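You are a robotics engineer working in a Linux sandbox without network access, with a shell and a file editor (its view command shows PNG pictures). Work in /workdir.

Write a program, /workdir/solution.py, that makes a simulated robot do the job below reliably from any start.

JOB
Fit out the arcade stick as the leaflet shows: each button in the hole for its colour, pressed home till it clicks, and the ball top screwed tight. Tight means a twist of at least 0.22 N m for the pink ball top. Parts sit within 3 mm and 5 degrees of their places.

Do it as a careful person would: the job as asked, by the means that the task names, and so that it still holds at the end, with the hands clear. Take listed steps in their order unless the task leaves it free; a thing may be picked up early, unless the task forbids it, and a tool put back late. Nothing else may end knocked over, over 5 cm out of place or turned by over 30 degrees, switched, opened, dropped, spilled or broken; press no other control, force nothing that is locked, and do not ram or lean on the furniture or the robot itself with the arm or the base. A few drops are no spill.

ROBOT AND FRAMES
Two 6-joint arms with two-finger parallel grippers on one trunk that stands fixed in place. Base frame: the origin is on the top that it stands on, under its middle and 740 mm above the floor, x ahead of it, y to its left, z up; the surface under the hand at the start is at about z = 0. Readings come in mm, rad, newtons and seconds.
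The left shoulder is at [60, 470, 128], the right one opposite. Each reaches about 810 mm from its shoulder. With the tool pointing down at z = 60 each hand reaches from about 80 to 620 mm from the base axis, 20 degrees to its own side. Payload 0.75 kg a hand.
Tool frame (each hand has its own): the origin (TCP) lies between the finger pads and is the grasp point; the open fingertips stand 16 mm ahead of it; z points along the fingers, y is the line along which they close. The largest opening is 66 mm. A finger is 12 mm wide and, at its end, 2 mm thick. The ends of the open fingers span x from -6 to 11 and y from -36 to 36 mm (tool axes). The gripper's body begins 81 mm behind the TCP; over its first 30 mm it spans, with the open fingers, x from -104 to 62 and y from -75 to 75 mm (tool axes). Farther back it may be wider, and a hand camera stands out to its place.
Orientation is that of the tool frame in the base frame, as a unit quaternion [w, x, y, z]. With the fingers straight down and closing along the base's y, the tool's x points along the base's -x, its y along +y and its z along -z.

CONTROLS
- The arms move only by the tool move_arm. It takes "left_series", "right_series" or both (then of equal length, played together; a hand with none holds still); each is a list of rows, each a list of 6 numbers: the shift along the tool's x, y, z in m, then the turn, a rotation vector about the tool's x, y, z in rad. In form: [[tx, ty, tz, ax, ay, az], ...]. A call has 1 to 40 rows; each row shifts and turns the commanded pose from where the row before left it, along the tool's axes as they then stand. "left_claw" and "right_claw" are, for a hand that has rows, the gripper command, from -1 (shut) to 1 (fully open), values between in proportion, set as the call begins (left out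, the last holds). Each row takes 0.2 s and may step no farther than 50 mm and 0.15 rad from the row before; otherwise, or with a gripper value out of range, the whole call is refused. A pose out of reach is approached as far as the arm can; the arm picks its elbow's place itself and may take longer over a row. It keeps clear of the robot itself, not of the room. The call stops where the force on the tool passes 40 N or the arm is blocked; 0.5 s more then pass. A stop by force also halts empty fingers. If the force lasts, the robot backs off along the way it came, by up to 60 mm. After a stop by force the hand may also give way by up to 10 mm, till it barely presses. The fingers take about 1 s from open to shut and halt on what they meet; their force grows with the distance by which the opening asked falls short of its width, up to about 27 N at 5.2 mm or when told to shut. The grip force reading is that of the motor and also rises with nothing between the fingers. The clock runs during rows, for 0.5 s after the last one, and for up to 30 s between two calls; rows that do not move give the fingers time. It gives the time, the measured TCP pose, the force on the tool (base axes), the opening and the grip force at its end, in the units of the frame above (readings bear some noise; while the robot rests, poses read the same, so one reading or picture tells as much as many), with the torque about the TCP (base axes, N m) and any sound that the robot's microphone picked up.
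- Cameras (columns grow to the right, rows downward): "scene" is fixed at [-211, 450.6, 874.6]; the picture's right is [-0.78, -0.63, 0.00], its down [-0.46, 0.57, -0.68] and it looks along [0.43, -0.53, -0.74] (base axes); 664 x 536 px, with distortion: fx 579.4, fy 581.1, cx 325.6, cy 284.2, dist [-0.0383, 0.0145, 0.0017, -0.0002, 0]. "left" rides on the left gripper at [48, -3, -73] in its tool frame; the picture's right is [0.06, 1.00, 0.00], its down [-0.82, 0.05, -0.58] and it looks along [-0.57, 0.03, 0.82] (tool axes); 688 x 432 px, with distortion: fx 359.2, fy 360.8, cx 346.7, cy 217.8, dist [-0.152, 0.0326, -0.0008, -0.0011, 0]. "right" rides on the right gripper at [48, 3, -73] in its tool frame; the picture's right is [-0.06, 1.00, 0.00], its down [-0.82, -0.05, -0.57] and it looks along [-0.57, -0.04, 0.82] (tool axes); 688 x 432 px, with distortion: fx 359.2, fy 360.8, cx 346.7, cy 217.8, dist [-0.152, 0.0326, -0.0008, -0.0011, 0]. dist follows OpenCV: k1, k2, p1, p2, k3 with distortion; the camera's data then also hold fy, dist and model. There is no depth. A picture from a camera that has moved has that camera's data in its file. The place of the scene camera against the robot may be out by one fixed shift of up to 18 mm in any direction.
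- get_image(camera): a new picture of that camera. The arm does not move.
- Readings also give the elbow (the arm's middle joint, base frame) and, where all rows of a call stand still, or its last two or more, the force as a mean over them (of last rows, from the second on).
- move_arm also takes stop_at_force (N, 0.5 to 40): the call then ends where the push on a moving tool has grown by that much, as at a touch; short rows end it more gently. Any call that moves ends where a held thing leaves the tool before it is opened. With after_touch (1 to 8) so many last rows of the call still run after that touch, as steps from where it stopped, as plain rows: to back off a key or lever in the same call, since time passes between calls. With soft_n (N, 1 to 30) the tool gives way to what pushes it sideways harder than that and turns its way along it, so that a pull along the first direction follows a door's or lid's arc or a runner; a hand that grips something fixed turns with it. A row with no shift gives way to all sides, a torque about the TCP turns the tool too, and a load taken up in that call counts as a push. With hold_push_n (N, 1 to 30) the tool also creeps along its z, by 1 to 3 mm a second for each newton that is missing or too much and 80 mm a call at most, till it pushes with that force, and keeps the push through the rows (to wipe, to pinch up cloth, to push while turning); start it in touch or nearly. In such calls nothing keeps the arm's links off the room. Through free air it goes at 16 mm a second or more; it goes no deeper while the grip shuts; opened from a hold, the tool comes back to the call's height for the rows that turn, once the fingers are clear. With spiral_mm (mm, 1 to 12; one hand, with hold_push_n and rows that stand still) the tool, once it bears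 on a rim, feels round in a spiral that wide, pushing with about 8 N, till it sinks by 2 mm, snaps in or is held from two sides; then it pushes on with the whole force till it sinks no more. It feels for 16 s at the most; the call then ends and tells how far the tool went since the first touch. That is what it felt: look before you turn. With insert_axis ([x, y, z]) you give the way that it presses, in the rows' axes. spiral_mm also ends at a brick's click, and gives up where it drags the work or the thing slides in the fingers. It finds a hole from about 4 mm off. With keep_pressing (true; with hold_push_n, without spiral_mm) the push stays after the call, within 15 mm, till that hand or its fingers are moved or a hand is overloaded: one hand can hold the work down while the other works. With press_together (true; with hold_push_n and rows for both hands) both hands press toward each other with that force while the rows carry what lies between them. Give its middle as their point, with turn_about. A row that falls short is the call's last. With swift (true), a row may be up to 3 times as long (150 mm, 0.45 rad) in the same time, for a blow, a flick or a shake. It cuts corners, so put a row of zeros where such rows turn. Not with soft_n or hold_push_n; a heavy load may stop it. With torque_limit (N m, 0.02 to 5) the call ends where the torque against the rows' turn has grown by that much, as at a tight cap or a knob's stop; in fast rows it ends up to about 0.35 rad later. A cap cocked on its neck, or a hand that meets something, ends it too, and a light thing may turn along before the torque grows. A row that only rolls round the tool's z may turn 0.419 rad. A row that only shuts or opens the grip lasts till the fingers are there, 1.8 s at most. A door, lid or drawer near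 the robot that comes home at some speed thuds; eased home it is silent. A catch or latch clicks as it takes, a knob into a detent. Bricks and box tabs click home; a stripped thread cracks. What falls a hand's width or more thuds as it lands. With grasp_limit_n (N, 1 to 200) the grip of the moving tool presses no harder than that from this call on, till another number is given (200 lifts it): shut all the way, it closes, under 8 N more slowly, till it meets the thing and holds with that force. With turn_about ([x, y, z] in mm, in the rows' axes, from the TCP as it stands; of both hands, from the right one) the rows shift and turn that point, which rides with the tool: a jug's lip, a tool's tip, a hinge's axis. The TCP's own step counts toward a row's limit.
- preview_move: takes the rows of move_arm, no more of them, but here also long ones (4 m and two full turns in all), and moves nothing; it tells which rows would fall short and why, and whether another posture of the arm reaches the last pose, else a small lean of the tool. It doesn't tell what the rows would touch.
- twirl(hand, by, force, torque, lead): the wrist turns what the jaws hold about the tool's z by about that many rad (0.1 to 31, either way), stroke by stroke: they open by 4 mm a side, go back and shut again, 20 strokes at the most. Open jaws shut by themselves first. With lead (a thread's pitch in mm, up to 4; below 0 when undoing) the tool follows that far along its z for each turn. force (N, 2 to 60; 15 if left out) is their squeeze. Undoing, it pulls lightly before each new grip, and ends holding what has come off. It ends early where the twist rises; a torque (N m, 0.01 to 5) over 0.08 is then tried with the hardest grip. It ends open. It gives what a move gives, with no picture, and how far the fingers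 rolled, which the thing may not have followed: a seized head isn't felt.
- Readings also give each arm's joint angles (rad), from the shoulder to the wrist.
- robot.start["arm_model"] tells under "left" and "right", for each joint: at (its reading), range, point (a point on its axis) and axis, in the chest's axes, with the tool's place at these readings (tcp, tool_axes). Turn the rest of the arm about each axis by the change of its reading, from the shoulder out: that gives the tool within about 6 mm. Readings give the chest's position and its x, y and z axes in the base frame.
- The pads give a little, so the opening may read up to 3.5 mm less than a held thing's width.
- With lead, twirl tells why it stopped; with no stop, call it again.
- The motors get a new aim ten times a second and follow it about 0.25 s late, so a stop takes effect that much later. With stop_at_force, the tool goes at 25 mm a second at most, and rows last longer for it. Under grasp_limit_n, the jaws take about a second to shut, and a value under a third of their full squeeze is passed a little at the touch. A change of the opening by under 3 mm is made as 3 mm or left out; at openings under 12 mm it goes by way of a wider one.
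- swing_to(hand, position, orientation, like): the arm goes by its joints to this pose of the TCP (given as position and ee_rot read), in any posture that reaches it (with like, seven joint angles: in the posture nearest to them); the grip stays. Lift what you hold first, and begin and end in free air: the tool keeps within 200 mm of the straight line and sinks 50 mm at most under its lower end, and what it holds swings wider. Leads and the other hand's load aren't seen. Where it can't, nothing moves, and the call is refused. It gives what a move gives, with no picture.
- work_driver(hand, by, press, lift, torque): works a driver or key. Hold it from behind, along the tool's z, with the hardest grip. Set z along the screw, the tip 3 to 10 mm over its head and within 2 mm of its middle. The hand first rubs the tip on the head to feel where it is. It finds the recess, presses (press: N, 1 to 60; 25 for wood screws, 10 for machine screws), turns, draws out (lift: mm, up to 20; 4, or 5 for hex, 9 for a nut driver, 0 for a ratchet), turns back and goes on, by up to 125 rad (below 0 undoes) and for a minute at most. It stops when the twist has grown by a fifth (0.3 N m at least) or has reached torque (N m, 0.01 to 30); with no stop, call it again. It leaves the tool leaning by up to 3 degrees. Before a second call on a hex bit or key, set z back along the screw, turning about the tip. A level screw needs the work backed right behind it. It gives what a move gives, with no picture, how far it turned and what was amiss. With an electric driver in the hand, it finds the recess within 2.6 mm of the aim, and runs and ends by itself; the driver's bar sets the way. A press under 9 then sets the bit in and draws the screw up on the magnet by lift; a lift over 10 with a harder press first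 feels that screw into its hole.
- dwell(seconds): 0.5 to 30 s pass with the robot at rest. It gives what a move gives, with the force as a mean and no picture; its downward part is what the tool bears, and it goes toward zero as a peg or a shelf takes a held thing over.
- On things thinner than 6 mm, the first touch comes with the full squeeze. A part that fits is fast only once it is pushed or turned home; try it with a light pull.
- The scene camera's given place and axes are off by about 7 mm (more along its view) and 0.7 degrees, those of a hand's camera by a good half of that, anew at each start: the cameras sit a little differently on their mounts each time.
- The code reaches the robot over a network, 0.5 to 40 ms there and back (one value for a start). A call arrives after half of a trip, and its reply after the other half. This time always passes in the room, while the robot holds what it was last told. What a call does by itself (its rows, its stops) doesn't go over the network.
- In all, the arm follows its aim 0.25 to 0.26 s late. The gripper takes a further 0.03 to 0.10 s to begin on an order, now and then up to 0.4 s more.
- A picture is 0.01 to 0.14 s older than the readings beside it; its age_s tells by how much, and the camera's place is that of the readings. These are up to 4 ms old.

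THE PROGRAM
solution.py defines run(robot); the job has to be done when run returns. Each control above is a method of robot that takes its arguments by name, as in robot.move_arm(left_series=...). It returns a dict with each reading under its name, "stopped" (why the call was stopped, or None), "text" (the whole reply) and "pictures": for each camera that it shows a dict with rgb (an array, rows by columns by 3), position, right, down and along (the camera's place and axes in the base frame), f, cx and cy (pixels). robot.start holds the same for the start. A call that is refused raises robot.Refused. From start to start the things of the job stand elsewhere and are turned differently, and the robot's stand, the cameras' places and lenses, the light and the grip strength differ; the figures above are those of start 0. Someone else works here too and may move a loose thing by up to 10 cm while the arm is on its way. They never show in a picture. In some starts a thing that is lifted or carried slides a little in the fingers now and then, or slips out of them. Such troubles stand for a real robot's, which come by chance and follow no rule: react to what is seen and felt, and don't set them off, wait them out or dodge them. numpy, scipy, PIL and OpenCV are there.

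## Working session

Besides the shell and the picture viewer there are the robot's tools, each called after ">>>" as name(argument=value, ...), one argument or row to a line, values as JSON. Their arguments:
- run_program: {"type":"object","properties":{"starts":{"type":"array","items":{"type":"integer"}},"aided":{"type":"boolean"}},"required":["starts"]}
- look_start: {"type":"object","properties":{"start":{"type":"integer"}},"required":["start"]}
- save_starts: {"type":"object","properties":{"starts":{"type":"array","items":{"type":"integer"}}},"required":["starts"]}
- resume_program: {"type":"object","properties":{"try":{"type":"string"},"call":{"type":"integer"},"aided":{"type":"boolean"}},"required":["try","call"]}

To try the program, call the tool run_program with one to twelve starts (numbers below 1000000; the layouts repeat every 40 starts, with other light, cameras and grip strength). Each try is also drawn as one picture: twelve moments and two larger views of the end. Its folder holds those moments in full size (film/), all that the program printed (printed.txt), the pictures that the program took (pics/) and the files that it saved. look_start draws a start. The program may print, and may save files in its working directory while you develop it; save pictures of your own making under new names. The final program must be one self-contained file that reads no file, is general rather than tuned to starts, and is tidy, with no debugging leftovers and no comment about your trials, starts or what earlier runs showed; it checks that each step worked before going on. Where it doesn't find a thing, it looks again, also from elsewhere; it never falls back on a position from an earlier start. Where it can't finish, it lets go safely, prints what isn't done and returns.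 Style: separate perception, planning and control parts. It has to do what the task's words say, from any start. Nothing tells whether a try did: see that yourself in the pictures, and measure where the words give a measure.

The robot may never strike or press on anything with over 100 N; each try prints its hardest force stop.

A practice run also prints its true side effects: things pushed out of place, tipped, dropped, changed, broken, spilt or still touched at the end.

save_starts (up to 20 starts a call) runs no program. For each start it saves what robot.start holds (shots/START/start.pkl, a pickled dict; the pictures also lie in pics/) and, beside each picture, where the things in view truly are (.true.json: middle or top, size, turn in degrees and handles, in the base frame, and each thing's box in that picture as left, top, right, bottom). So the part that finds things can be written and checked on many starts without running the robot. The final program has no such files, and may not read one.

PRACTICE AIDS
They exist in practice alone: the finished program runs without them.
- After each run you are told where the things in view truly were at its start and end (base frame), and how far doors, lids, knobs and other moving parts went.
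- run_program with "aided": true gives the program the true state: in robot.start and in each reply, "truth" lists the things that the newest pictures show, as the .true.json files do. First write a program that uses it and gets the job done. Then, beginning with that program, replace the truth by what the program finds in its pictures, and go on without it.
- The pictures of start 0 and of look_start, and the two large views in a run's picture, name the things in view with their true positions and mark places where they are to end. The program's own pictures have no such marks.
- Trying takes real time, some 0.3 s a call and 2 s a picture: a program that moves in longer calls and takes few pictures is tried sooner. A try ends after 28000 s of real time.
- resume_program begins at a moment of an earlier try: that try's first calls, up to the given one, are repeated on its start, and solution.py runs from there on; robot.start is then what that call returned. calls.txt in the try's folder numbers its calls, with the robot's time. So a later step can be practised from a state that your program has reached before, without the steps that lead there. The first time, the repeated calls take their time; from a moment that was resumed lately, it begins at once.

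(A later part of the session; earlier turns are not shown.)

```bash
cd /workdir; cat dev/src/d_parts.py dev/src/f_bench.py
```

```text
# ---- the parts ----------------------------------------------------------------------


def contour(shape, eye, count=56):
    """The outline and marks of a shape as seen from eye, in the shape's frame.

    Returns points, their tangents, and which of them lie on marks.
    """
    profile, ring = shape.profile, circle(count)
    face = unit(np.diff(profile, axis=0) @ [[0, -1], [1, 0]])
    lift = face[:, 1] * (eye[2] - profile[:-1, 1]) - face[:, 0] * profile[:-1, 0]
    facing = np.outer(face[:, 0], ring @ eye) + lift[:, None] > 0
    rows = []
    for k in range(1, len(profile) - 1):
        if face[k - 1, 0] * face[k, 1] > face[k - 1, 1] * face[k, 0]:
            shown = facing[k - 1] | facing[k] if k in shape.creases else facing[k - 1] != facing[k]
            rows += [(profile[k, 0] * a + profile[k, 1] * UP, [a[1], -a[0], 0], False) for a in ring[shown]]
    for k in np.flatnonzero(np.abs(lift) < face[:, 0] * norm(eye[:2])):
        spread, side = np.arccos(-lift[k] / (face[k, 0] * norm(eye[:2]))), profile[k + 1] - profile[k]
        stations = int(norm(side) / shape.spacing)
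        for a in (bearing(np.arctan2(eye[1], eye[0]) + way * spread) for way in (-1, 1)):
            for radius, height in profile[k] + (np.arange(stations)[:, None] + 0.5) / max(stations, 1) * side:
                rows.append((radius * a + height * UP, unit(side[0] * a + side[1] * UP), False))
    for radius, height in shape.marks:
        rows += [(radius * a + height * UP, [a[1], -a[0], 0], True) for a in ring[::2]]
    points, tangents, marked = (np.array(column) for column in zip(*rows))
    reach = np.arange(1.0, 45.0)
    ray = points[:, None] + unit(eye - points)[:, None] * reach[:, None]
    width = np.interp(ray[..., 2], profile[:, 1] + 1e-6 * np.arange(len(profile)), profile[:, 0], 0, 0)
    clear = (np.hypot(ray[..., 0], ray[..., 1]) > width - 0.25).all(axis=1) & (points[:, 2] < shape.dome)
    return points[clear], tangents[clear], marked[clear]


def part_edges(picture, shape, hidden, to_camera, reach, above=-1.0, count=56):
    """The shape's edges in the picture, of its points that lie higher than above."""
    points, tangents, marked = contour(shape, inverse(to_camera)[:3, 3], count)
    pixels, normals, inside = outline_in(picture, to_camera, points, tangents)
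    inside &= ~picture.lookup(hidden, pixels) & (points[:, 2] > above)
    offsets, lines = scan_lines(pixels, normals, reach)
    values = np.array([sample(picture.smooth[..., k], lines) for k in range(3)])
    steps = np.array([step_of(v) for v in values]) / np.sqrt(values.mean(axis=(0, 2)) + 4)[:, None]
    shade = steps.mean(axis=0)
    change = np.sqrt(shade ** 2 + 3 * ((steps - shade) ** 2).mean(axis=0))
    response = np.where(marked[:, None], shade, change)
    offset, height = peak_of(response * (1 - 0.35 * (offsets / reach) ** 2), offsets)
    ok = inside & (height > 0.45)
    return Edges(points[ok], (pixels + offset[:, None] * normals)[ok], normals[ok], int(inside.sum()))


def silhouette(picture, shape, to_camera, above=0.0, margin=1.5):
    """The pixels that a shape may cover, from the height above upwards."""
    rings = [circle(20) * (radius + margin) + max(height, above) * UP for radius, height in shape.profile]
    seen = carry(to_camera, np.vstack(rings))
    mask = picture.blank()
    if unit(seen)[:, 2].max() > 0.55:
        cv2.fillConvexPoly(mask, cv2.convexHull(picture.project(seen).round().astype(np.int32)), 1)
    return mask > 0


def fit_part(picture, shape, hidden, guess, spread, reaches, above=-1.0):
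    """Fit a part, guessed in the camera's frame, that may shift and tilt about its grip by the five spreads.

    Returns its pose and the share of its outline that agrees with the picture.
    """
    pivot = pose(None, shape.grip[0] * UP)

    def place(x):
        return guess @ pivot @ small_pose(np.r_[x, 0]) @ inverse(pivot)

    x, _, agreeing, sought = fit_to_edges(picture, place, lambda T, r: part_edges(picture, shape, hidden, T, r, above),
                                          np.zeros(5), np.diag(spread) ** 2, reaches)
    return place(x), agreeing / max(sought, 36)


def has_colour(kind, rgb):
    hue, saturation, brightness = cv2.cvtColor(np.float32(rgb).reshape(1, -1, 3) / 255, cv2.COLOR_RGB2HSV)[0].T
    glare = kind.glares & (saturation < 0.17) & (brightness > 0.8)
    return glare | (((hue - kind.hue[0]) % 360 <= kind.hue[1] - kind.hue[0])
                    & (saturation >= kind.saturation[0]) & (saturation <= kind.saturation[1])
                    & (brightness >= kind.brightness[0]) & (brightness <= kind.brightness[1]))


def colours_round(picture, to_camera, middles, radius):
    """The colours at eight points of a level circle round each of these points."""
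    return picture.lookup(picture.smooth, picture.project(carry(to_camera, middles[:, None] + radius * circle(8))))


def colour_shares(picture, kind, to_camera, middles):
    """The share of a circle round each of these points, on top of a part there, that has the kind's colour."""
    colours = colours_round(picture, to_camera, middles, 0.58 * kind.shape.radius)
    return has_colour(kind, colours).reshape(-1, 8).mean(axis=1)


def colour_is_right(picture, kind, hidden, to_camera):
    """Whether a part with this pose has the kind's colour.

    The washer and the ball top differ in their middles. White is common, so a white part has to be well in sight.
    """
    covered = silhouette(picture, kind.shape, to_camera, margin=-1.5)
    colours = picture.smooth[covered & ~hidden]
    if len(colours) < 30 or has_colour(kind, colours).mean() < kind.share:
        return False
    core, ring = (colours_round(picture, to_camera, kind.shape.rim * UP[None], share * kind.shape.radius)[0]
                  for share in (0.18, 0.58))
    if kind is DUST_WASHER:
        return np.median(np.linalg.norm(core - ring, axis=1)) > 35
    if kind is BALL_TOP:
        return has_colour(kind, core).mean() >= 0.5
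    if kind is WHITE:
        return has_colour(ORANGE, colours).mean() < 0.1 and len(colours) > 0.8 * covered.sum()
    return True


def facing_circles(middles, radius, count):
    """Circles round these points that face the origin."""
    ring, across = circle(count) * radius, unit(np.cross(middles, [0, 1, 0]))
    return middles[:, None] + ring[:, :1] * across[:, None] + ring[:, 1:2] * np.cross(unit(middles), across)[:, None]


def outline_scores(picture, hidden, pixels, normals):
    """How well each row of pixels, with these normals, follows the picture's edges."""
    shown = picture.shows(pixels) & ~picture.lookup(hidden, pixels)
    agreement = (picture.lookup(picture.edge_field, pixels) * (normals @ [1, -1j]) ** 2).real
    return (agreement * shown).sum(axis=1) / np.maximum(shown.sum(axis=1), 0.75 * pixels.shape[1])


def rim_scores(picture, shape, hidden, to_camera, middles):
    """How well a circle of the shape's size round each of these points follows the picture's edges."""
    seen, level = carry(to_camera, middles), shape.radius * circle(24) @ to_camera[:3, :3].T
    pixels = picture.project(facing_circles(seen, shape.radius, 24) if shape is BALL else seen[:, None] + level)
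    tangents = unit(np.roll(pixels, 1, axis=1) - np.roll(pixels, -1, axis=1))
    return outline_scores(picture, hidden, pixels, tangents[..., ::-1] * [1, -1])


def in_sight(picture, hidden, to_camera, points):
    """Those of the points that the picture shows."""
    seen = carry(to_camera, points)
    pixels = picture.project(seen)
    return points[picture.shows(pixels) & (unit(seen)[:, 2] > 0.6) & ~picture.lookup(hidden, pixels)]


@dataclass(eq=False)
class Part:
    """A loose part, with its pose in the base frame."""
    kind: Kind
    pose: np.ndarray
    quality: float = 0.0
    sure: bool = True  # which way up it is
    examined: bool = False  # from several sides

    @property
    def foot(self):
        return self.pose[:3, 3]

    @property
    def middle(self):
        return carry(self.pose, self.kind.shape.height / 2 * UP)

    @property
    def tilt(self):
        return angle_between(self.pose[:3, 2], UP)

    @property
    def bottom(self):
        """The height of its lowest point."""
        return self.foot[2] + (self.kind.shape.profile @ [-np.sin(self.tilt), np.cos(self.tilt)]).min()

    @property
    def stands(self):
        return self.kind is DUST_WASHER or (self.sure and self.tilt < (0.5 if self.kind is BALL_TOP else 0.25))

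    def width(self, direction):
        """Its size in a direction that runs along it or across it."""
        return self.kind.shape.height if abs(self.pose[:3, 2] @ direction) > 0.9 else 2 * self.kind.shape.radius

    def turned(self, axis):
        """The same part at the same place, with another axis."""
        turn = pose(turn_onto(self.pose[:3, 2], axis), self.middle)
        return replace(self, pose=turn @ shifted(self.pose, -self.middle))

    def overlaps(self, other):
        return norm((self.middle - other.middle)[:2]) < 0.7 * (self.kind.shape.radius + other.kind.shape.radius)
    def __repr__(self): return "%s %s q%.2f" % (self.kind.name, self.foot.round(1), self.quality) + ("" if self.stands else " FALLEN%s %d axis %s" % ("" if self.sure else "?", np.degrees(self.tilt), self.pose[:3, 2].round(2))) #DEV


def find_standing(picture, hidden, to_camera, kind, middles):
    """The parts of a kind that stand upright with the middle of their rim at about one of these places."""
    shape, camera, found = kind.shape, inverse(to_camera), []
    middles = in_sight(picture, hidden, to_camera, middles)
    if len(middles):
        middles = middles[colour_shares(picture, kind, to_camera, middles) > 0.4]
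    scores = rim_scores(picture, shape, hidden, to_camera, middles) if len(middles) else np.zeros(0)
    for _ in range(5):
        if not (scores > 0.35).any():
            break
        middle = middles[scores.argmax()]
        score = scores.max() #DEV
        scores = np.where(np.linalg.norm((middles - middle)[:, :2], axis=1) < 1.5 * shape.radius, 0, scores)
        guess = to_camera @ pose(None, middle - shape.rim * UP)
        fitted, quality = fit_part(picture, shape, hidden, guess, (3, 3, 1.5, 0.01, 0.01), (4, 3, 2, 2))
        TRIED.append((kind.name, (camera @ fitted)[:3, 3], score, quality, colour_is_right(picture, kind, hidden, fitted))) #DEV
        if quality > kind.outline and colour_is_right(picture, kind, hidden, fitted):
            found.append(Part(kind, camera @ fitted, quality))
    return found


def blob_scores(picture, kind, to_camera, middles):
    """How clearly a spot of the kind's colour and size stands out at each of these points."""
    shape, seen = kind.shape, carry(to_camera, middles)
    inside, outside = (picture.lookup(picture.smooth, picture.project(facing_circles(seen, radius, 12)))
                       for radius in (0.6 * shape.radius, np.hypot(shape.radius, shape.height / 2) + 1))
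    contrast = np.linalg.norm(np.sqrt(outside) - np.sqrt(np.median(inside, axis=1))[:, None], axis=2)
    return has_colour(kind, inside).reshape(-1, 12).mean(axis=1) * np.minimum(contrast / 2.5, 1).mean(axis=1)


def ways_to_lie(picture, shape, hidden, to_camera, middle):
    """Poses, in the camera's frame, of a part with its middle near a point. The likeliest come first."""
    steps = np.arange(-9, 9.1, 0.9)
    shifts = np.stack(np.meshgrid(steps, steps, [0.0]), axis=-1).reshape(-1, 3)
    slides = picture.project(carry(to_camera, middle + shifts)) - picture.project(carry(to_camera, middle))
    rests = ((0.0, 1), (0.6, 10), (1.47, 36), (2.13, 16), (2.55, 10), (np.pi, 1))
    guesses = []
    for tilt, count in ((0.0, 1), (np.pi / 2, 36)) if shape is TOPPLED[SLEEVE] else rests:
        for way in circle(count):
            T = pose(rot(tilt * way), middle) @ pose(None, -shape.height / 2 * UP)
            points, tangents, _ = contour(shape, inverse(to_camera @ T)[:3, 3])
            pixels, normals, _ = outline_in(picture, to_camera @ T, points, tangents)
            scores = outline_scores(picture, hidden, pixels + slides[:, None], normals)
            guesses.append((scores.max(), to_camera @ shifted(T, shifts[scores.argmax()])))
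    return [T for _, T in sorted(guesses, key=lambda guess: -guess[0])]


def fit_toppled(picture, shape, hidden, guess, turn):
    """Fit a part that may lie in any way. Returns its pose and how well it agrees with the picture, from 0 to 1."""
    fitted, quality = fit_part(picture, shape, hidden, guess, (3, 3, 3, turn, turn), (8, 5, 3, 2, 2))
    pixels, normals, _ = outline_in(picture, fitted, *contour(shape, inverse(fitted)[:3, 3])[:2])
    return fitted, (quality + outline_scores(picture, hidden, pixels[None], normals)[0]) / 2


def find_toppled(picture, hidden, to_camera, kind, middles):
    """The likeliest ways in which parts of a kind may lie with their middle at about one of these places."""
    shape, camera, found = TOPPLED[kind.shape], inverse(to_camera), []
    looks, middles = LYING_SLEEVE if kind is SHAFT_SLEEVE else kind, in_sight(picture, hidden, to_camera, middles)
    scores = blob_scores(picture, looks, to_camera, middles) if len(middles) else np.zeros(0)
    for _ in range(5):
        if not (scores > 0.5).any():
            break
        near = np.linalg.norm(middles - middles[scores.argmax()], axis=1) < 15
        middle = middles[near & (scores > 0.9 * scores.max())].mean(axis=0)
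        scores = np.where(near, 0, scores)
        for guess in ways_to_lie(picture, shape, hidden, to_camera, middle)[:8]:
            fitted, quality = fit_toppled(picture, shape, hidden, guess, 0.15)
            if quality > 0.55 and colour_is_right(picture, looks, hidden, fitted):
                found.append(Part(kind, camera @ fitted, quality, False))
    return sorted(found, key=lambda part: -part.quality)


def find_hole(picture, hidden, to_camera, ball):
    """How clearly the dark hole of the ball top shows, and the ball's axis by it."""
    centre, heights, angles = carry(ball.pose, BALL.rim * UP), np.linspace(-1, 1, 4000), 2.4 * np.arange(4000)
    ways = np.c_[np.sqrt(1 - heights ** 2)[:, None] * np.c_[np.cos(angles), np.sin(angles)], heights]
    ways = ways[ways @ unit(inverse(to_camera)[:3, 3] - centre) > 0.42]
    inner, outer = (picture.project(carry(to_camera, centre + facing_circles(BALL.rim * ways, radius, 12)))
                    for radius in (1.7, 4.5))
    contrast = np.log(sample(picture.grey, outer).min(axis=1) / sample(picture.grey, inner).mean(axis=1) + 1e-6)
    contrast *= (picture.shows(outer) & ~picture.lookup(hidden, outer)).all(axis=1)
    return contrast.max(), -ways[contrast.argmax()]


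TRIED = [] #DEV

# ---- the bench ----------------------------------------------------------------------

# Parts are looked for in this part of the table: x from, x to, y to either side. The leaflet stands behind it.
WORK_AREA = (60.0, 465.0, 640.0)
ARM_BASE_RADIUS = 100.0
CLEAR_HOLE = 0.25  # the least contrast of the ball top's hole


@dataclass
class View:
    """A picture from a hand's camera, with that arm's motor angles and opening."""
    hand: str
    q: np.ndarray
    gap: float
    picture: Picture


class Bench:
    """What is known about the case and the parts."""

    def __init__(self, chains):
        self.calibration = Calibration(chains)
        self.seated = {}  # the kind of button in each filled hole
        self.stack = []  # the kinds on the shaft
        self.loose = []
        self.held = dict.fromkeys(HANDS)  # a part with its pose in the tool frame

    @property
    def case(self):
        return self.calibration.case()

    def on_panel(self, points):
        return (np.abs(carry(inverse(self.case), points)[..., :2]) < PANEL_HALF).all(axis=-1)

    def off_holes(self, points):
        """How far points lie from the rim of the nearest hole."""
        return beside_holes(carry(inverse(self.case), points))

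    def ground(self, part):
        """The height of what a loose part rests on."""
        return PANEL_HEIGHT if self.on_panel(part.middle) else max(0.0, part.bottom)

    def beside_case(self, points):
        """How far points lie outside the case's outline."""
        return (np.abs(carry(inverse(self.case), points)[..., :2]) - CASE_HALF).max(axis=-1)

    def fixtures(self):
        """The shapes and poses of the shaft and of what is on it."""
        seats = [(BARE_SHAFT, SHAFT)] + [(kind.shape, seat_of(kind, None)) for kind in self.stack]
        return [(shape, self.case @ pose(None, seat)) for shape, seat in seats]

    def buttons(self):
        """The shapes and poses of the seated buttons."""
        return [(kind.shape, self.case @ pose(None, seat_of(kind, hole))) for hole, kind in self.seated.items()]

    def holds(self, kind, hole):
        """Whether a part has been put into this hole, or onto the shaft."""
        return kind in self.stack if hole is None else hole in self.seated

    def put(self, kind, hole):
        if hole is None:
            self.stack.append(kind)
        else:
            self.seated[hole] = kind

    def take_back(self, kind, hole):
        if hole is None:
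            self.stack.remove(kind)
        else:
            del self.seated[hole]

    def parts_of(self, kind, apart_from=()):
        """The loose parts of a kind that are not at one of these places."""
        return [part for part in self.loose
                if part.kind is kind and all(norm((part.middle - place)[:2]) > 15 for place in apart_from)]

    def forget(self, place):
        """Forget the loose part that was thought to be at a place."""
        self.loose = [part for part in self.loose if norm((part.middle - place)[:2]) > 12]

    def _to_camera(self, view):
        return inverse(self.calibration.camera(view.hand, view.q))

    def _finger_mask(self, view):
        return finger_mask(view.picture, view.gap, inverse(self.calibration.mount(view.hand)), 4)

    def _mask(self, view, things):
        """The pixels that the fingers, what they hold and these shapes and poses may cover."""
        mask, to_camera, held = self._finger_mask(view), self._to_camera(view), self.held[view.hand]
        if held:
            mask |= silhouette(view.picture, held.kind.shape, inverse(self.calibration.mount(view.hand)) @ held.pose)
        for shape, T in things:
            mask |= silhouette(view.picture, shape, to_camera @ T, max(0.0, PANEL_HEIGHT - T[2, 3]))
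        return mask

    def _panel_cover(self, view):
        riding = [(part.kind.shape, part.pose) for part in self.loose if part.middle[2] > PANEL_HEIGHT - 5]
        return self._mask(view, self.fixtures() + riding)

    def see_case(self, view):
        """Refine the case's place. False if it is not about where it was."""
        hidden = self._panel_cover(view)
        for slide, reaches in ((0.2, (7, 4, 2, 2)), (3.0, (16, 11, 7, 4, 2, 2))):
            self.calibration.loosen_case(slide)
            if self.calibration.see_case(view.hand, view.q, view.picture, self.seated, hidden, reaches):
                return True
        return False

    def find_case(self, view):
        """Search a picture from high up for the case. What lies on the case has moved with it."""
        before, riding = self.case, [part for part in self.loose if part.middle[2] > PANEL_HEIGHT - 5]
        if not self.calibration.find_case(view.hand, view.q, view.picture, self.seated, self._mask(view, [])):
            return False
        for part in riding:
            part.pose = self.case @ inverse(before) @ part.pose
        return True

    def see_held(self, view, slide=2.0):
        """Measure how the part sits in the fingers, by what is above the panel. False if it does not show there."""
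        held, mount = self.held[view.hand], self.calibration.mount(view.hand)
        shape, hidden, best = held.kind.shape, self._finger_mask(view), (None, 0.0)
        above = PANEL_HEIGHT + 1 - carry(self.calibration.tool(view.hand, view.q), held.foot)[2]
        guesses = [(slide, (0, 0, 0))] + [(2.0, (x, 0, z)) for x in (0, -5, 5) for z in (0, 5, -5)]
        for spread, shift in guesses:
            spreads = (spread,) * 3 + (0.08 if shape is not BALL else 0.001,) * 2
            guess = inverse(mount) @ shifted(held.pose, shift)
            fit = fit_part(view.picture, shape, hidden, guess, spreads, (9, 6, 4, 3, 2, 2), above)
            if fit[1] > best[1] + 0.05:
                best = fit
            if best[1] > 0.78:
                break
        held.quality = best[1]
        if held.quality > 0.5:
            held.pose = mount @ best[0]
        return held.quality > 0.5

    def see_fitted(self, view, kind, seat):
        """The pose, in the case's frame, of a part that is on its way into its seat. None if it is not there."""
        shape, to_camera = kind.shape, self._to_camera(view) @ self.case
        hidden, fits = self._finger_mask(view), []
        for height in (0.5, 4, 8, 13, 18):
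            guess = to_camera @ pose(None, seat + height * UP)
            tilt = 0.001 if shape is BALL else 0.005 * height
            fits.append(fit_part(view.picture, shape, hidden, guess, (0.5, 0.5, 2, tilt, tilt), (7, 4, 3, 2, 2),
                                 -seat[2] - height))
            if fits[-1][1] > 0.8:
                break
        fitted, quality = max(fits, key=lambda fit: fit[1])
        colour = 1.0 if shape is SLEEVE else colour_shares(view.picture, kind, fitted, shape.rim * UP[None])[0]
        self.last = "q %.2f colour %.2f" % (quality, colour) #DEV
        return inverse(to_camera) @ fitted if quality > 0.6 and colour > 0.3 else None

    def _places(self, view, radius, shape, height):
        """Where about the tool a part could be seen: points at a height over the table or over the panel."""
        camera = inverse(self._to_camera(view))[:3, 3]
        steps = np.arange(-radius, radius, max(1.2, camera[2] / 130))
        grid = np.stack(np.meshgrid(steps, steps, [0.0]), axis=-1).reshape(-1, 3)
        grid[:, :2] += self.calibration.tool(view.hand, view.q)[:2, 3]
        grid = grid[(grid[:, 0] > WORK_AREA[0]) & (grid[:, 0] < WORK_AREA[1]) & (np.abs(grid[:, 1]) < WORK_AREA[2])]
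        for chain in self.calibration.chains.values():
            grid = grid[np.linalg.norm((grid - chain.shoulder)[:, :2], axis=1) > ARM_BASE_RADIUS]
        low = grid[self.beside_case(grid) > shape.radius - 3]
        low[:, 2] = (PEG_HEIGHT if shape is WASHER else TRAY_HEIGHT) + height
        entry = low + (camera - low) * ((PANEL_HEIGHT - low[:, 2:]) / (camera[2] - low[:, 2:]))
        return np.vstack([low[~self.on_panel(entry)], grid[self.on_panel(grid)] + (PANEL_HEIGHT + height) * UP])

    def _sight(self, view):
        """The picture, the pixels in it where no loose part can show, and the way into the camera's frame."""
        return view.picture, self._mask(view, self.fixtures() + self.buttons()), self._to_camera(view)

    def see_parts(self, view, radius=260.0):
        """Find the parts that stand within a radius of the tool, and keep them in mind."""
        sight, found = self._sight(view), []
        for kind in KINDS:
            rims = self._places(view, radius, kind.shape, kind.shape.rim)
            found += find_standing(*sight, kind, rims[self.off_holes(rims) > 0])
        kept = []
        for part in sorted(found, key=lambda part: -part.quality):
            if not any(part.overlaps(other) for other in kept):
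                kept.append(part)
        self.loose = [part for part in self.loose if not any(part.overlaps(other) for other in kept)] + kept
        self.seen = kept #DEV
        return kept

    def _toppled(self, view, kind, near=None):
        """The ways in which a view lets parts of a kind lie, anywhere or near a point."""
        middles = self._places(view, 260, kind.shape, min(kind.shape.radius, 13))
        if near is not None:
            middles = middles[np.linalg.norm((middles - near)[:, :2], axis=1) < 22]
        if kind is SHAFT_SLEEVE:
            middles = middles[self.off_holes(middles) > 3]
        return find_toppled(*self._sight(view), kind, middles)

    def see_toppled(self, views, kind, apart_from):
        """Keep in mind the likeliest place, apart from those given, at which a part of a kind has fallen over."""
        guesses = [part for view in views if kind.shape in TOPPLED for part in self._toppled(view, kind)
                   if all(norm((part.middle - place)[:2]) > 15 for place in apart_from)
                   and not any(part.overlaps(other) for other in self.loose)]
        best = sorted(guesses, key=lambda part: -part.quality)[:1]
        note("toppled?", best) #DEV
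        self.loose += best
        return best

    def see_again(self, view, part):
        """Measure anew where a part is, however it lies. False if it is not about there."""
        picture, hidden, to_camera = self._sight(view)
        fitted, part.quality = max((fit_toppled(picture, TOPPLED.get(part.kind.shape, BALL), hidden,
                                                to_camera @ shifted(part.pose, shift), 0.02)
                                    for shift in [(0, 0, 0), *4 * circle(6)]), key=lambda fit: fit[1])
        if part.quality < 0.55:
            return False
        part.pose = inverse(to_camera) @ fitted
        if self.on_panel(part.middle) and self.off_holes(part.middle) > part.kind.shape.radius:
            ray = part.middle - inverse(to_camera)[:3, 3]
            part.pose = shifted(part.pose, ray * np.clip(PANEL_HEIGHT - part.bottom, -6, 6) / ray[2])
        return True

    def see_how_it_lies(self, views, part):
        """Find a button or the sleeve in views from several sides. None if it is not there."""
        kind, sights = part.kind, [self._sight(view) for view in views]
        guesses = [guess for view in views for guess in self._toppled(view, kind, part.middle)[:4]]
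        for guess in guesses:
            scores = [fit_toppled(picture, TOPPLED[kind.shape], hidden, to_camera @ guess.pose, 0.05)[1]
                      for picture, hidden, to_camera in sights]
            guess.quality, guess.sure, guess.examined = np.mean(sorted(scores)[1:]), True, True
        note("ways", sorted(guesses, key=lambda guess: -guess.quality)[:1]) #DEV
        return max((guess for guess in guesses if guess.quality > 0.62), key=lambda guess: guess.quality, default=None)

    def shows_hole(self, view, ball):
        return find_hole(*self._sight(view), ball)[0] > CLEAR_HOLE

    def see_how_ball_lies(self, views, ball):
        """Find the ball top and its hole in views from several sides. None if it is not there.

        While the hole does not show, the ball is taken to be upside down: so it gets rolled on in one direction.
        """
        holes = [find_hole(*self._sight(view), ball) for view in views if self.see_again(view, ball)]
        note("holes", [(round(c, 2), a) for c, a in holes]) #DEV
        if not holes:
            return None
        contrast, axis = max(holes, key=lambda hole: hole[0])
        if contrast > CLEAR_HOLE:
            return replace(ball.turned(axis), sure=True)
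        return ball if ball.tilt > 0.7 else ball.turned(-UP)
```

```bash
cd /workdir; cat dev/src/g_plan.py
```

```text
# =====================================================================================
# Planning
# =====================================================================================

LEANS = np.radians([0, 10, 20, 30])
NEAREST = (138.0, 150.0, 187.0, 212.0)  # at each lean, how near to its own shoulder a hand can work
BALL_STRETCH = 0.97  # the share of its length that an arm may use to turn the ball top
FINGERTIP = np.array([3.3, 0.0, 16.0])  # the middle of the shut fingers' end, in the tool frame
MAST = [(0.0, 0.0, 48.0, 130.0), (-25.0, 0.0, 25.0, 900.0)]  # its foot and its pole: x, y, radius and top


def opening_for(shape):
    return 2 * shape.radius + 16


def grasp_pose(shape, foot, axes):
    """The tool pose with these axes that grips a standing part."""
    height, x, z = shape.grip
    return pose(axes, foot + height * UP - axes @ [x, 0, z])


def placing_pose(held, foot, axes):
    """The tool pose, with about these axes, that holds a part upright with its foot at a point."""
    axes = turn_onto(axes @ held.pose[:3, 2], UP) @ axes
    return pose(axes, foot - axes @ held.foot)


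def above_ground(T, ground):
    """The tool pose, raised as far as need be to keep the fingertips out of the ground."""
    return shifted(T, max(0.0, ground - carry(T, [FINGER_FAR_TIP, FINGER_NEAR_TIP])[:, 2].min()) * UP)


def fallen_grasp(part, ground, axes):
    """The tool pose with these axes that grips a part however it lies: if upside down, then near its foot."""
    shape = part.kind.shape
    height, x, z = shape.grip
    if shape is SLEEVE or part.width(axes[:, 1]) == shape.height:
        height = shape.height / 2
    elif shape is not BALL and part.tilt > 1.9:
        height = shape.height - height
    return above_ground(pose(axes, carry(part.pose, height * UP) - axes @ [x, 0, z]), ground + 1)


def resting_pose(held, spot, axes):
    """The tool pose with these axes at which a held part touches down on a spot."""
    part = replace(held, pose=pose(axes) @ held.pose)
    return pose(axes, spot - [*part.middle[:2], part.bottom])


def backed_off(T):
    return shifted(T, -30 * T[:3, 2])


def sinking(kind, above, depth):
    """The steps down, twists and radii of search that work a part from above its seat to a depth in it."""
    quick, slow = int(above / 2) + 1, 18 if kind is DUST_WASHER else 11
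    steps = np.arange(quick + slow + 2)
    if kind is BALL_TOP:
        twists = -0.08 * steps
    else:
        twists = 0.12 * np.resize([0, 1, 2, 2, 1, 0, -1, -2, -2, -1], len(steps)) * np.minimum(1, steps[::-1] / 2)
    search = 1.5 * np.clip((steps[:-2] - quick) / 8, 0, 1) * (kind is DUST_WASHER)
    return [above / quick] * quick + [depth / slow] * slow, twists, search


def overview(place):
    """The tool pose for looking over the table about a place."""
    return pose(pointing_down(0, -0.15), [place[0], place[1], 210])


def hand_points(opening):
    """Points on the outside of the fingers, the gripper's body and the camera, in the tool frame."""
    points = []
    for share in np.linspace(0, 1, 8):
        z, thickness = 16 - 60 * share, 2.5 + 25 * share
        for x in np.linspace(-1.5 - 22 * share, 8.1 + 12 * share, 3):
            points += [(x, side * (opening / 2 + y), z) for side in (1, -1) for y in (0, thickness)]
    points += [(x, y, -81) for x in np.linspace(-104, 62, 7) for y in np.linspace(-75, 75, 7)
               if np.hypot(x / 104, y / 75) < 1.07]
    points += [(x, y, z) for x, z in ((35, -78), (70, -58)) for y in (-22, 0, 22)]
    return np.array(points)


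@dataclass
class Route:
    """A hand takes a part to its place, or else to a spot on the panel from which the other hand can."""
    part: Part
    hand: str
    lean: float
    spot: np.ndarray
    effort: float


class Planner:
    """Chooses hands, tool poses and paths from what is known about the bench."""

    def __init__(self, bench):
        self.bench, self.chains = bench, bench.calibration.chains

    # ---- room

    def _posts(self, spared):
        """The things in the way as upright cylinders: x, y, radius and top."""
        things = self.bench.fixtures() + self.bench.buttons()
        things += [(part.kind.shape, part.pose) for part in self.bench.loose if part is not spared]
        return np.array([(*T[:2, 3], shape.radius, T[2, 3] + shape.height) for shape, T in things])

    def _room(self, points, spared=None, support=False):
        """How far the nearest of these points stays from the things; with support, the panel does not count."""
        posts = np.vstack([self._posts(spared), MAST])
        beside = np.linalg.norm(points[:, None, :2] - posts[:, :2], axis=2) - posts[:, 2]
        room = np.maximum(beside, points[:, None, 2] - posts[:, 3]).min()
        room = min(room, (WORK_AREA[1] + 0.6 * points[:, 2] - points[:, 0]).min())
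        if support:
            return room
        return min(room, np.maximum(self.bench.beside_case(points), points[:, 2] - PANEL_HEIGHT).min())

    def cruising_height(self):
        """A height that clears everything on the table, wherever it may have been moved."""
        return self._posts(None)[:, 3].max() + 12

    def roll_range(self, tool, roll):
        """How far the wrist, now at roll, can turn either way with room for the hand."""
        points, ends = hand_points(opening_for(BALL)), []
        points = points[points[:, 2] < -30]
        for step in (-0.1, 0.1):
            end = roll
            while end * step < 0.25 and self._room(carry(tool @ pose(rot((end + step - roll) * UP)), points)) > 2:
                end += step
            ends.append(end)
        return ends

    # ---- reach

    def reaches(self, hand, T, wrist_bend=-np.inf):
        chain = self.chains[hand]
        if chain.stretch(T) > 0.97:
            return False
        q = self.bench.calibration.motors_for(hand, T, chain.posture(T))
        return (norm(self.bench.calibration.tool(hand, q)[:3, 3] - T[:3, 3]) < 1 and q[4] > wrist_bend
                and (q > chain.limits[:, 0] + 0.1).all() and (q < chain.limits[:, 1] - 0.1).all())

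    def within_reach(self, hand, T, stretch=0.975):
        """The pose, drawn towards the shoulder as far as need be."""
        chain = self.chains[hand]
        while chain.stretch(T) > stretch:
            T = shifted(T, -3 * bearing(chain.outward(T[:3, 3])))
        return T

    def distance(self, hand, place):
        return norm((place - self.chains[hand].shoulder)[:2])

    def _cramp(self, hand, place, lean, turn=0.0):
        """By how much a place lies too near to the arm's own base."""
        return max(0.0, np.interp(lean, LEANS, NEAREST) + 45 * abs(np.sin(turn)) - self.distance(hand, place))

    def lean_needed(self, hand, shape, foot):
        """The least lean of the tool at which a hand can work at a place, or inf."""
        chain = self.chains[hand]
        for lean in LEANS:
            if chain.stretch(grasp_pose(shape, foot + 25 * UP, pointing_down(chain.outward(foot), lean))) < 0.965:
                return lean
        return np.inf

    def tool_axes(self, hand, shape, foot, lean, opening, spared=None, shunned=(), least_room=-np.inf):
        """The tool's axes for gripping or placing a part, with room for the hand and few turns of the wrist."""
        outward, points = self.chains[hand].outward(foot), hand_points(opening)
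        choices = []
        for turn in np.radians(np.arange(-165, 166, 15)):
            T = grasp_pose(shape, foot, pointing_down(outward + turn, lean))
            room = self._room(carry(T, points), spared, foot[2] > PANEL_HEIGHT - 25)
            repeats = sum(abs(T[:3, 1] @ axes[:3, 1]) > 0.75 for axes in shunned)
            cost = abs(turn) + max(0.0, 10 - room) ** 2 / 25 + 4 * repeats + self._cramp(hand, foot, lean, turn)
            if room > least_room:
                choices.append((cost, T))
        for _, T in sorted(choices, key=lambda choice: choice[0]):
            if self.reaches(hand, shifted(T, 15 * UP)):
                return T[:3, :3]
        return None

    def picking_axes(self, hand, part, least_lean, shunned):
        """The tool's axes for picking a part up. The tool leans further where there is no room for it otherwise."""
        shape = part.kind.shape
        for lean in LEANS[LEANS >= least_lean]:
            axes = self.tool_axes(hand, shape, part.foot, lean, opening_for(shape), part, shunned, -1.0)
            if axes is not None:
                return axes
        return None

    def placing_axes(self, hand, held, foot):
        """The tool's axes for putting a held part upright at a place, with the lean that it was gripped with."""
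        shape, lean = held.kind.shape, LEANS[np.abs(np.sin(LEANS) + held.pose[0, 2]).argmin()]
        return self.tool_axes(hand, shape, foot, lean, 2 * shape.radius + 8)

    def turning_pose(self, hand, foot, axes):
        """The pose, with about these axes, that grips the ball top as upright as the arm's reach allows."""
        chain = self.chains[hand]
        for lean in np.radians(np.arange(16)):
            T = grasp_pose(BALL, foot, turn_onto(axes[:, 2], pointing_down(chain.outward(foot), lean)[:, 2]) @ axes)
            if chain.stretch(T) < BALL_STRETCH:
                break
        return T

    # ---- standing parts up

    def _tipping_axes(self, hand, place):
        """Tool axes in all directions and with steep leans either way, each with how awkward it is."""
        outward = self.chains[hand].outward(place)
        return [(0.03 * abs(turn) + 0.1 * abs(lean), pointing_down(outward + turn, lean))
                for turn in np.radians(np.arange(-170, 171, 10)) for lean in np.radians(np.arange(-40, 41, 10))]

    def _can_tip(self, hand, T, opening, ground, spared=None):
        """Whether a hand can come to a steeply leaning pose, and leave it, with room all round."""
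        points = hand_points(opening)
        body, swept = carry(T, points[points[:, 2] < -50]), np.vstack([carry(T, points), carry(backed_off(T), points)])
        return (body[:, 2].min() > max(ground + 10, 40) and self._room(swept, spared, ground == PANEL_HEIGHT) > 1
                and self.distance(hand, self.chains[hand].wrist(T)) > 140 and self.distance(hand, T[:3, 3]) > 190
                and all(self.reaches(hand, S, 0.3) for S in (T, shifted(backed_off(T), (120 - T[2, 3]) * UP))))

    def righting_axes(self, hand, part, shunned):
        """The tool's axes for gripping a fallen part, as nearly from its top as room and reach allow.

        Either end of the sleeve may be its top. Where nothing else will do, a part is gripped by its ends.
        """
        axis, shape, ground, choices = part.pose[:3, 2], part.kind.shape, self.bench.ground(part), []
        for cost, axes in self._tipping_axes(hand, part.middle):
            askew, repeats = abs(axes[:, 1] @ axis), sum(norm(rotvec(axes.T @ other)) < 0.3 for other in shunned)
            off_top = min(angle_between(-axes[:, 2], top) for top in ((axis, -axis) if shape is SLEEVE else (axis,)))
            if askew < 0.2 or askew > 0.98 or shape is BALL:
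                choices.append((cost + off_top + 2 * askew + repeats, axes))
        for _, axes in sorted(choices, key=lambda choice: choice[0]):
            if self._can_tip(hand, fallen_grasp(part, ground, axes), part.width(axes[:, 1]) + 16, ground, part):
                return axes
        return None

    def resting_place(self, hand, held):
        """The spot on the panel and the tool's axes with which a held part comes down most nearly upright."""
        spots = sorted(self.resting_spots(held), key=lambda spot: self.distance(hand, spot[0]) / 500 + 5 / spot[1])
        choices = [(cost + angle_between(axes @ held.pose[:3, 2], UP) + 0.02 * rank, spot, axes)
                   for rank, (spot, _) in enumerate(spots[:16:2]) for cost, axes in self._tipping_axes(hand, spot)]
        for _, spot, axes in sorted(choices, key=lambda choice: choice[0]):
            if self._can_tip(hand, resting_pose(held, spot, axes), held.width([0, 1, 0]) + 14, PANEL_HEIGHT):
                return spot, axes
        return None

    # ---- routes

    def resting_spots(self, part):
        """The free places on the panel where a part can be set down, each with its room."""
        shape, spots = part.kind.shape, []
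        posts = self._posts(part)
        for x in np.arange(-110.0, 111, 10):
            for y in np.arange(-75.0, 76, 10):
                foot = carry(self.bench.case, [x, y, 0])
                room = min(beside_holes(np.array([x, y])) - 2, (PANEL_HALF - np.abs([x, y])).min() + 6,
                           (np.linalg.norm(posts[:, :2] - foot[:2], axis=1) - posts[:, 2]).min() - 12) - shape.radius
                if room > 5:
                    spots.append((foot, room))
        return spots

    def route(self, parts, hole):
        """The best way to bring one of these parts nearer to its place, or None."""
        return min((route for part in parts for route in self._routes(part, hole)),
                   key=lambda route: route.effort, default=None)

    def _routes(self, part, hole):
        shape, goal = part.kind.shape, carry(self.bench.case, entry_of(hole))
        doubt, spots = 25 * max(0.0, 0.88 - part.quality), self.resting_spots(part)
        at_goal = {hand: self.lean_needed(hand, shape, goal) for hand in HANDS}
        takers = [hand for hand in HANDS if shape is not BALL or at_goal[hand] == 0] or [self.nearest_hand(goal)]
        for hand in HANDS:
            at_part = self.lean_needed(hand, shape, part.foot)
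            lean = max(at_part, at_goal[hand])
            if hand in takers and lean < np.inf:
                yield Route(part, hand, lean, None, self._effort(hand, lean, part.foot, goal) + doubt)
            for spot, room in spots if at_part < np.inf else ():
                lean = max(at_part, self.lean_needed(hand, shape, spot))
                onward = min(self._effort(taker, max(at_goal[taker], self.lean_needed(taker, shape, spot)), spot, goal)
                             for taker in takers)
                effort = self._effort(hand, lean, part.foot, spot) + onward + 5 / room + doubt
                if effort < np.inf:
                    yield Route(part, hand, lean, spot, effort)

    def _effort(self, hand, lean, *places):
        farthest = max(self.distance(hand, place) for place in places)
        return 1 + (lean / 0.36) ** 2 + farthest / 2000 + self._cramp(hand, places[0], lean)

    def nearest_hand(self, place):
        return min(HANDS, key=lambda hand: self.distance(hand, place))

    def viewpoints(self, near):
        """Hands and tool poses from which to search the table, those that show a point first."""
        views = [(hand, overview([x, side * y])) for hand, side in zip(HANDS, (1, -1))
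                 for x in (170, 300, 400) for y in (70, 260, 400, 530)]
        return sorted((view for view in views if self.reaches(*view)),
                      key=lambda view: norm((view[1][:3, 3] - near)[:2]))
```

```bash
cd /workdir; cat dev/src/h_arm.py; cat dev/devtools.py; cat dev/build.py
```

```text
# =====================================================================================
# Control
# =====================================================================================

COMPLIANCE = np.array([1.0, 1.0, 1.0, 4.0, 4.0, 4.0])  # of the joints, against one another


class Trouble(Exception):
    """A step did not work as planned."""


class Stopped(Trouble):
    """An arm met something."""


class CaseMoved(Trouble):
    """The case was found somewhere else."""


class Missing(Trouble):
    """A part is nowhere to be found."""


class Friction:
    """A Kalman filter for the lead that each joint's command needs: a bias, plus or minus a dead band.

    The robot does not tell its commanded pose, so the error in the tally that is kept of it is learned too.
    """

    TALLY, BIAS, SAG, BAND = slice(0, 6), slice(6, 12), slice(12, 14), slice(14, 20)
    SPREAD = np.r_[np.zeros(6), 0.002, 0.006, 0.005, 0.002, 0.004, 0.002, 0.004, 0.004, [0.3] * 6]

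    def __init__(self, chain):
        self.chain = chain
        self.x = np.r_[np.zeros(14), 0.8, 0.95, 0.9, 0.6, 0.6, 0.7]
        self.covariance = np.diag(self.SPREAD ** 2)

    def _model(self, q, direction):
        """The usual bias of each joint, and how the lead follows from x."""
        reach = norm((self.chain.wrist(self.chain.forward(q)) - self.chain.shoulder)[:2])
        H = np.zeros((6, len(self.x)))
        H[:, self.BIAS] = np.eye(6)
        H[1:3, self.SAG] = np.eye(2) * (reach - 450) / 200
        H[:, self.BAND] = np.diag(direction * np.array([3.5, 0.046 * reach, 7.2, 3.0, 6.0, 4.5]) / 1000)
        return np.array([0, -0.026 * reach - 2, -2.7, 0, 0, 0]) / 1000, H

    @staticmethod
    def _at(place):
        """Takes a shift and a turn about the base's origin to a shift and a turn about a place."""
        return np.block([[np.eye(3), np.cross(np.eye(3), place).T], [np.zeros((3, 3)), np.eye(3)]])

    def lead(self, q, direction):
        usual, H = self._model(q, direction)
        return usual + H @ self.x

    def doubt_tally(self, place, shift, turn):
        back = np.linalg.inv(self._at(place))
        self.covariance[self.TALLY, :] = self.covariance[:, self.TALLY] = 0
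        self.covariance[self.TALLY, self.TALLY] = back @ np.diag([shift] * 3 + [turn] * 3) ** 2 @ back.T

    def learn(self, q, direction, lead, travel):
        """Take in the lead with which the joints that have a direction came to rest in free air.

        Returns the correction to the commanded pose, as a pose in the base frame.
        """
        self.covariance[self.BIAS, self.BIAS] += np.eye(6) * (0.0004 + 0.0015 * min(travel, 1.0)) ** 2
        surprise, H, used = lead - self.lead(q, direction), self._model(q, direction)[1], direction != 0
        H[:, self.TALLY] = -np.linalg.solve(self.chain.jacobian(q), self._at(self.chain.forward(q)[:3, 3]))
        H, surprise, noise = H[used], surprise[used], 0.0028 ** 2 * np.eye(used.sum())
        oddness = surprise @ np.linalg.solve(H @ self.covariance @ H.T + noise, surprise) / 40
        if oddness > 1.5: note("SURPRISE", surprise, oddness) #DEV
        noise *= max(1.0, oddness)
        gain = self.covariance @ H.T @ np.linalg.inv(H @ self.covariance @ H.T + noise)
        self.x += gain @ surprise
        self.covariance -= gain @ H @ self.covariance
        self.x[self.BAND] = np.clip(self.x[self.BAND], 0.2, 2.0)
        correction, self.x[self.TALLY] = small_pose(self.x[self.TALLY]), 0
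        return correction


class Arm:
    """Moves one arm to true poses, making up for the dead band that friction gives each joint."""

    def __init__(self, robot, hand, calibration):
        self.robot, self.hand, self.calibration = robot, hand, calibration
        self.chain = calibration.chains[hand]
        self.friction = Friction(self.chain)
        self.reply, self.clicks = robot.start, 0
        self.q, self.mount_errors = self._joints(), []
        self._given_mount(Picture(robot.start["pictures"][hand]))
        self.lose_track()

    # ---- readings

    @property
    def _read_pose(self):
        w, x, y, z = self.reply[self.hand + "_ee_rot"]
        return pose(Rotation.from_quat([x, y, z, w]).as_matrix(), self.reply[self.hand + "_position"])

    def _joints(self):
        return self.chain.solve(self._read_pose, np.array(self.reply[self.hand + "_joint angles"])[self.chain.used])

    def _given_mount(self, picture):
        """Where the pictures' data put the camera on the tool. With it they tell the tool's pose with less noise."""
        self.mount_errors.append(six(inverse(self._read_pose @ MOUNT[self.hand]) @ picture.read_pose))
        return MOUNT[self.hand] @ small_pose(np.median(self.mount_errors[-15:], axis=0))

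    def _arrive(self, q):
        self.calibration.moved(self.hand, 250 * norm(q - self.q))
        self.q = q

    def take(self, reply):
        self.reply = reply
        self.clicks += len(re.findall(r"snap|click", " ".join(re.findall(r"heard:.*", reply["text"]))))
        self._arrive(self._joints())
        return reply

    def lose_track(self):
        """After a call in which the robot moved the command by itself."""
        self.command = self.chain.forward(self.q)
        self.friction.doubt_tally(self.command[:3, 3], 6.0, 0.015)

    @property
    def tool(self):
        return self.calibration.tool(self.hand, self.q)

    @property
    def gap(self):
        return self.reply[self.hand + "_finger_gap"]

    @property
    def force(self):
        return np.array(self.reply[self.hand + "_contact_force"])

    @property
    def twist(self):
        """The torque with which the hand turns something clockwise from above."""
        return self.reply[self.hand + "_ft_torque"][2]

    def view(self):
        reply = self.robot.get_image(camera=self.hand)
        picture = Picture(reply["pictures"][self.hand], self.calibration.tint[self.hand])
        self._arrive(self.chain.solve(picture.read_pose @ inverse(self._given_mount(picture)), self.q))
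        return View(self.hand, self.q, self.gap, picture)

    # ---- motion

    def _path(self, start, target, step):
        """Motor angles along a straight line to the target pose, easing off towards its end."""
        here = self.calibration.tool(self.hand, start)
        end = self.calibration.motors_for(self.hand, target, self.chain.posture(target))
        turn = max(norm(rotvec(here[:3, :3].T @ target[:3, :3])), np.abs(end - start).max() / 1.5)
        length = max(norm(target[:3, 3] - here[:3, 3]), turn * 320, 0.1)
        left = [0.0]
        while left[-1] < length:
            left.append(left[-1] + min(step, 1.5 + 0.8 * left[-1]))
        path = []
        for share in 1 - np.array(left[-2::-1]) / left[-1]:
            q = start + share * (end - start)
            place = here[:3, 3] + share * (target[:3, 3] - here[:3, 3])
            axes = self.calibration.tool(self.hand, q)[:3, :3]
            path.append(self.calibration.motors_for(self.hand, pose(axes, place), q))
        return path

    def _commands(self, path):
        """Joint commands that drag the joints along the path, the way each joint goes last, and from where."""
        commands, direction, last, turned_at = [], np.zeros(6), self.q.copy(), self.q.copy()
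        resting = self.chain.solve(self.command, self.q) - self.q
        resting = np.clip(resting, self.friction.lead(self.q, -0.7), self.friction.lead(self.q, 0.7))
        for q in path:
            moving = (np.abs(q - last) > 0.0015) | ((q - last) * direction > 0)
            turned_at = np.where(moving & (np.sign(q - last) != direction), last, turned_at)
            direction = np.where(moving, np.sign(q - last), direction)
            last = np.where(moving, q, last)
            commands.append(last + np.where(direction == 0, resting, self.friction.lead(q, direction)))
        return commands, direction, turned_at

    def _rows(self, goal):
        """Rows that take the command to a goal. They are rounded as the robot rounds them."""
        rows = []
        while True:
            step = six(inverse(self.command) @ goal)
            parts = max(1, np.ceil(norm(step[:3]) / 48), np.ceil(norm(step[3:]) / 0.145))
            row = np.round(step / parts / [1000, 1000, 1000, 1, 1, 1], 4)
            self.command = self.command @ small_pose(row * [1000, 1000, 1000, 1, 1, 1])
            rows.append(row.tolist())
            if parts == 1:
                return rows

    def _send(self, rows, opening):
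        claw = {}
        if opening is not None:
            claw[self.hand + "_claw"] = float(np.clip(2 * opening / FULL_OPENING - 1, -1, 1))
        for first in range(0, len(rows), 40):
            reply = self.take(self.robot.move_arm(**{self.hand + "_series": rows[first:first + 40]}, **claw))
            if reply["stopped"]:
                self.lose_track()
                raise Stopped("the %s arm was stopped: %s" % (self.hand, reply["stopped"]))
            if "out of reach" in reply["text"]:
                self.lose_track()
                raise Trouble("the %s arm cannot get there" % self.hand)

    def _play(self, commands, opening=None):
        allowed = np.clip(commands, *(self.chain.limits + [0.1, -0.1]).T)
        self._send([row for q in allowed for row in self._rows(self.chain.forward(q))], opening)

    def move(self, *targets, step=35.0, opening=None, free=True):
        """Straight moves from pose to pose, through free air or else into a touch."""
        path = [self.q]
        for target in targets:
            path += self._path(path[-1], target, step)
        commands, direction, turned_at = self._commands(path[1:])
        self._play(commands, opening)
        if norm(self.tool[:3, 3] - targets[-1][:3, 3]) > 30:
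            self.lose_track()
            raise Trouble("the %s arm did not arrive" % self.hand)
        if free:
            self._learn(direction * ((self.q - turned_at) * direction > 0.002), commands[-1], norm(self.q - path[0]))

    def _learn(self, direction, command, travel):
        self.command = self.friction.learn(self.q, direction, command - self.q, travel) @ self.command

    def approach(self, target):
        """Back off and come down slowly, each joint always from the same side: so the error repeats and is learned."""
        goal = self.calibration.motors_for(self.hand, target, self.q)
        descent = goal - self.calibration.motors_for(self.hand, shifted(target, 8 * UP), goal)
        sideways = self.chain.jacobian(goal)[:3]
        usual = np.array([1, 1, 1, -np.sign(sideways[:, 0] @ sideways[:, 3]), 1, 1])
        way = np.where(np.abs(descent) > 0.002, np.sign(descent), usual)
        run_up, lead = way * np.maximum(np.abs(descent), 0.012), self.friction.lead(goal, way)
        self._play([goal - run_up + self.friction.lead(goal, -way)] * 2
                   + list(np.linspace(goal - run_up, goal, 6)[1:] + lead))
        self._learn(way, goal + lead, 0.2)

    def twist_down(self, centre, drops, twists, search):
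        """Sink by these steps while twisting about an upright line, so that friction cannot jam a fit.

        Each step comes with a radius in which the waist and the wrist feel about.
        """
        start, path = self.tool, [self.q]
        for drop, twist in zip(np.cumsum([*drops, 0, 0]), twists):
            T = pose(rot(twist * UP), centre - drop * UP) @ shifted(start, -centre)
            path.append(self.calibration.motors_for(self.hand, T, path[-1]))
        path, levers = np.array(path[1:]), np.linalg.norm(self.chain.jacobian(self.q)[:3], axis=0)
        for joint, pace in ((0, 0.9), (4, 1.25)):
            path[:-2, joint] += search * np.sin(pace * np.arange(len(drops))) / levers[joint]
        self._play(self._commands(path)[0])

    def relax(self, target):
        """Aim at a pose close by from the middle of each dead band, so that no joint creeps away from it."""
        goal = self.calibration.motors_for(self.hand, target, self.q)
        self._play([goal + self.friction.lead(goal, np.zeros(6))])

    @property
    def roll(self):
        return self.q[5] * self.chain.sense

    def roll_to(self, roll, pace=0.41, **limits):
        """Turn the wrist alone, clockwise from above as roll grows. Returns why it was stopped, or None."""
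        count = int(abs(roll - self.roll) / pace) + 1
        step = round((roll - self.roll) / count, 4)
        self.command = self.command @ pose(rot(count * step * UP))
        reply = self.take(self.robot.move_arm(**{self.hand + "_series": [[0, 0, 0, 0, 0, step]] * count}, **limits))
        if reply["stopped"]:
            self.lose_track()
        return reply["stopped"]

    def shove(self, target, beyond):
        """Aim lower than a pose at which the tool bears on something, so that it presses there."""
        goal = self.calibration.motors_for(self.hand, target, self.q)
        down = (self.calibration.motors_for(self.hand, shifted(target, -UP), goal) - goal)
        lever = -self.chain.jacobian(goal)[2]
        give = lever * COMPLIANCE / (lever ** 2 @ COMPLIANCE)
        end = goal + beyond * give + self.friction.lead(goal, np.sign(down) * (np.abs(down) > 3e-4))
        self._play(np.linspace(self.chain.solve(self.command, self.q), end, 5)[1:])

    def grip(self, opening):
        self._send([[0] * 6], opening)


import pickle, time, sys, traceback
np.set_printoptions(precision=2, suppress=True, linewidth=200)
LOG=dict(calls=[],views=[]); JOB=[None]
class Rec:
    """logs calls"""
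    def __init__(s,robot): s.r=robot; s.start=robot.start; s.Refused=robot.Refused; s.last=robot.start
    def __getattr__(s,name):
        def f(**k):
            r=getattr(s.r,name)(**k); LOG['calls'].append((name,k,{a:b for a,b in r.items() if a!='pictures'}))
            if 'clock' in r: s.last=r
            if name=='move_arm' and (r['stopped'] or 'heard' in r['text'] or 'out of reach' in r['text']): note('   <<',extra(r))
            return r
        return f
def extra(r):
    return ' | '.join(l for l in r['text'].split('\n') if not l.startswith(('left_','right_','chest','clock','left joints','right joints')))
def note(*a):
    print('[%d %.0fs]'%(len(LOG['calls']),JOB[0].robot.last['clock'] if JOB[0] else 0),*a)
_view=Arm.view
def view(self):
    v=_view(self); b=JOB[0].bench; cal=b.calibration; h=b.held[self.hand]
    LOG['views'].append(dict(call=len(LOG['calls']),hand=self.hand,q=v.q,gap=v.gap,f=v.picture.focal,c=v.picture.centre,dist=v.picture.dist,x=cal.x.copy(),tint=cal.tint[self.hand],P=cal.covariance.copy(),
        seated={k:n.name for k,n in b.seated.items()},stack=[k.name for k in b.stack],loose=[(p.kind.name,p.pose.copy()) for p in b.loose],held=h and (h.kind.name,h.pose.copy())))
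    return v
Arm.view=view
def truth(J,name='',cam='scene'):
    r=J.robot.get_image(camera=cam)
    for t in r.get('truth',[]):
        if name in t['name']: print('   truth',t['name'],t['centre'],'in case',carry(inverse(J.bench.case),t['centre']),t['foot_top_z'],'tilt',t['tilt'],'yaw',t['yaw'])
def start_job(robot):
    JOB[0]=Job(Rec(robot)); LOG['model']=robot.start['arm_model']; return JOB[0]
def save_log(): pickle.dump(LOG,open('log.pkl','wb'))
import sys, glob, re
def core(dev=True):
    fs=sorted(glob.glob('/workdir/dev/src/*.py')); T={f.split('/')[-1][0]:open(f).read() for f in fs}
    s=T.pop('a').replace('#KIT\n',T.pop('b'))+''.join(T[k] for k in sorted(T))
    if not dev: s=''.join(l for l in s.splitlines(True) if '#DEV' not in l)
    return s
if __name__=='__main__':
    a=sys.argv[1:]
    open('/workdir/dev/core.py','w').write(core())
    if a==['final']: s=core(False).rstrip()+'\n'
    else: s=core()+open('/workdir/dev/devtools.py').read()+''.join(open(f).read() for f in a)
    compile(s,'solution.py','exec'); open('/workdir/solution.py','w').write(s)
```

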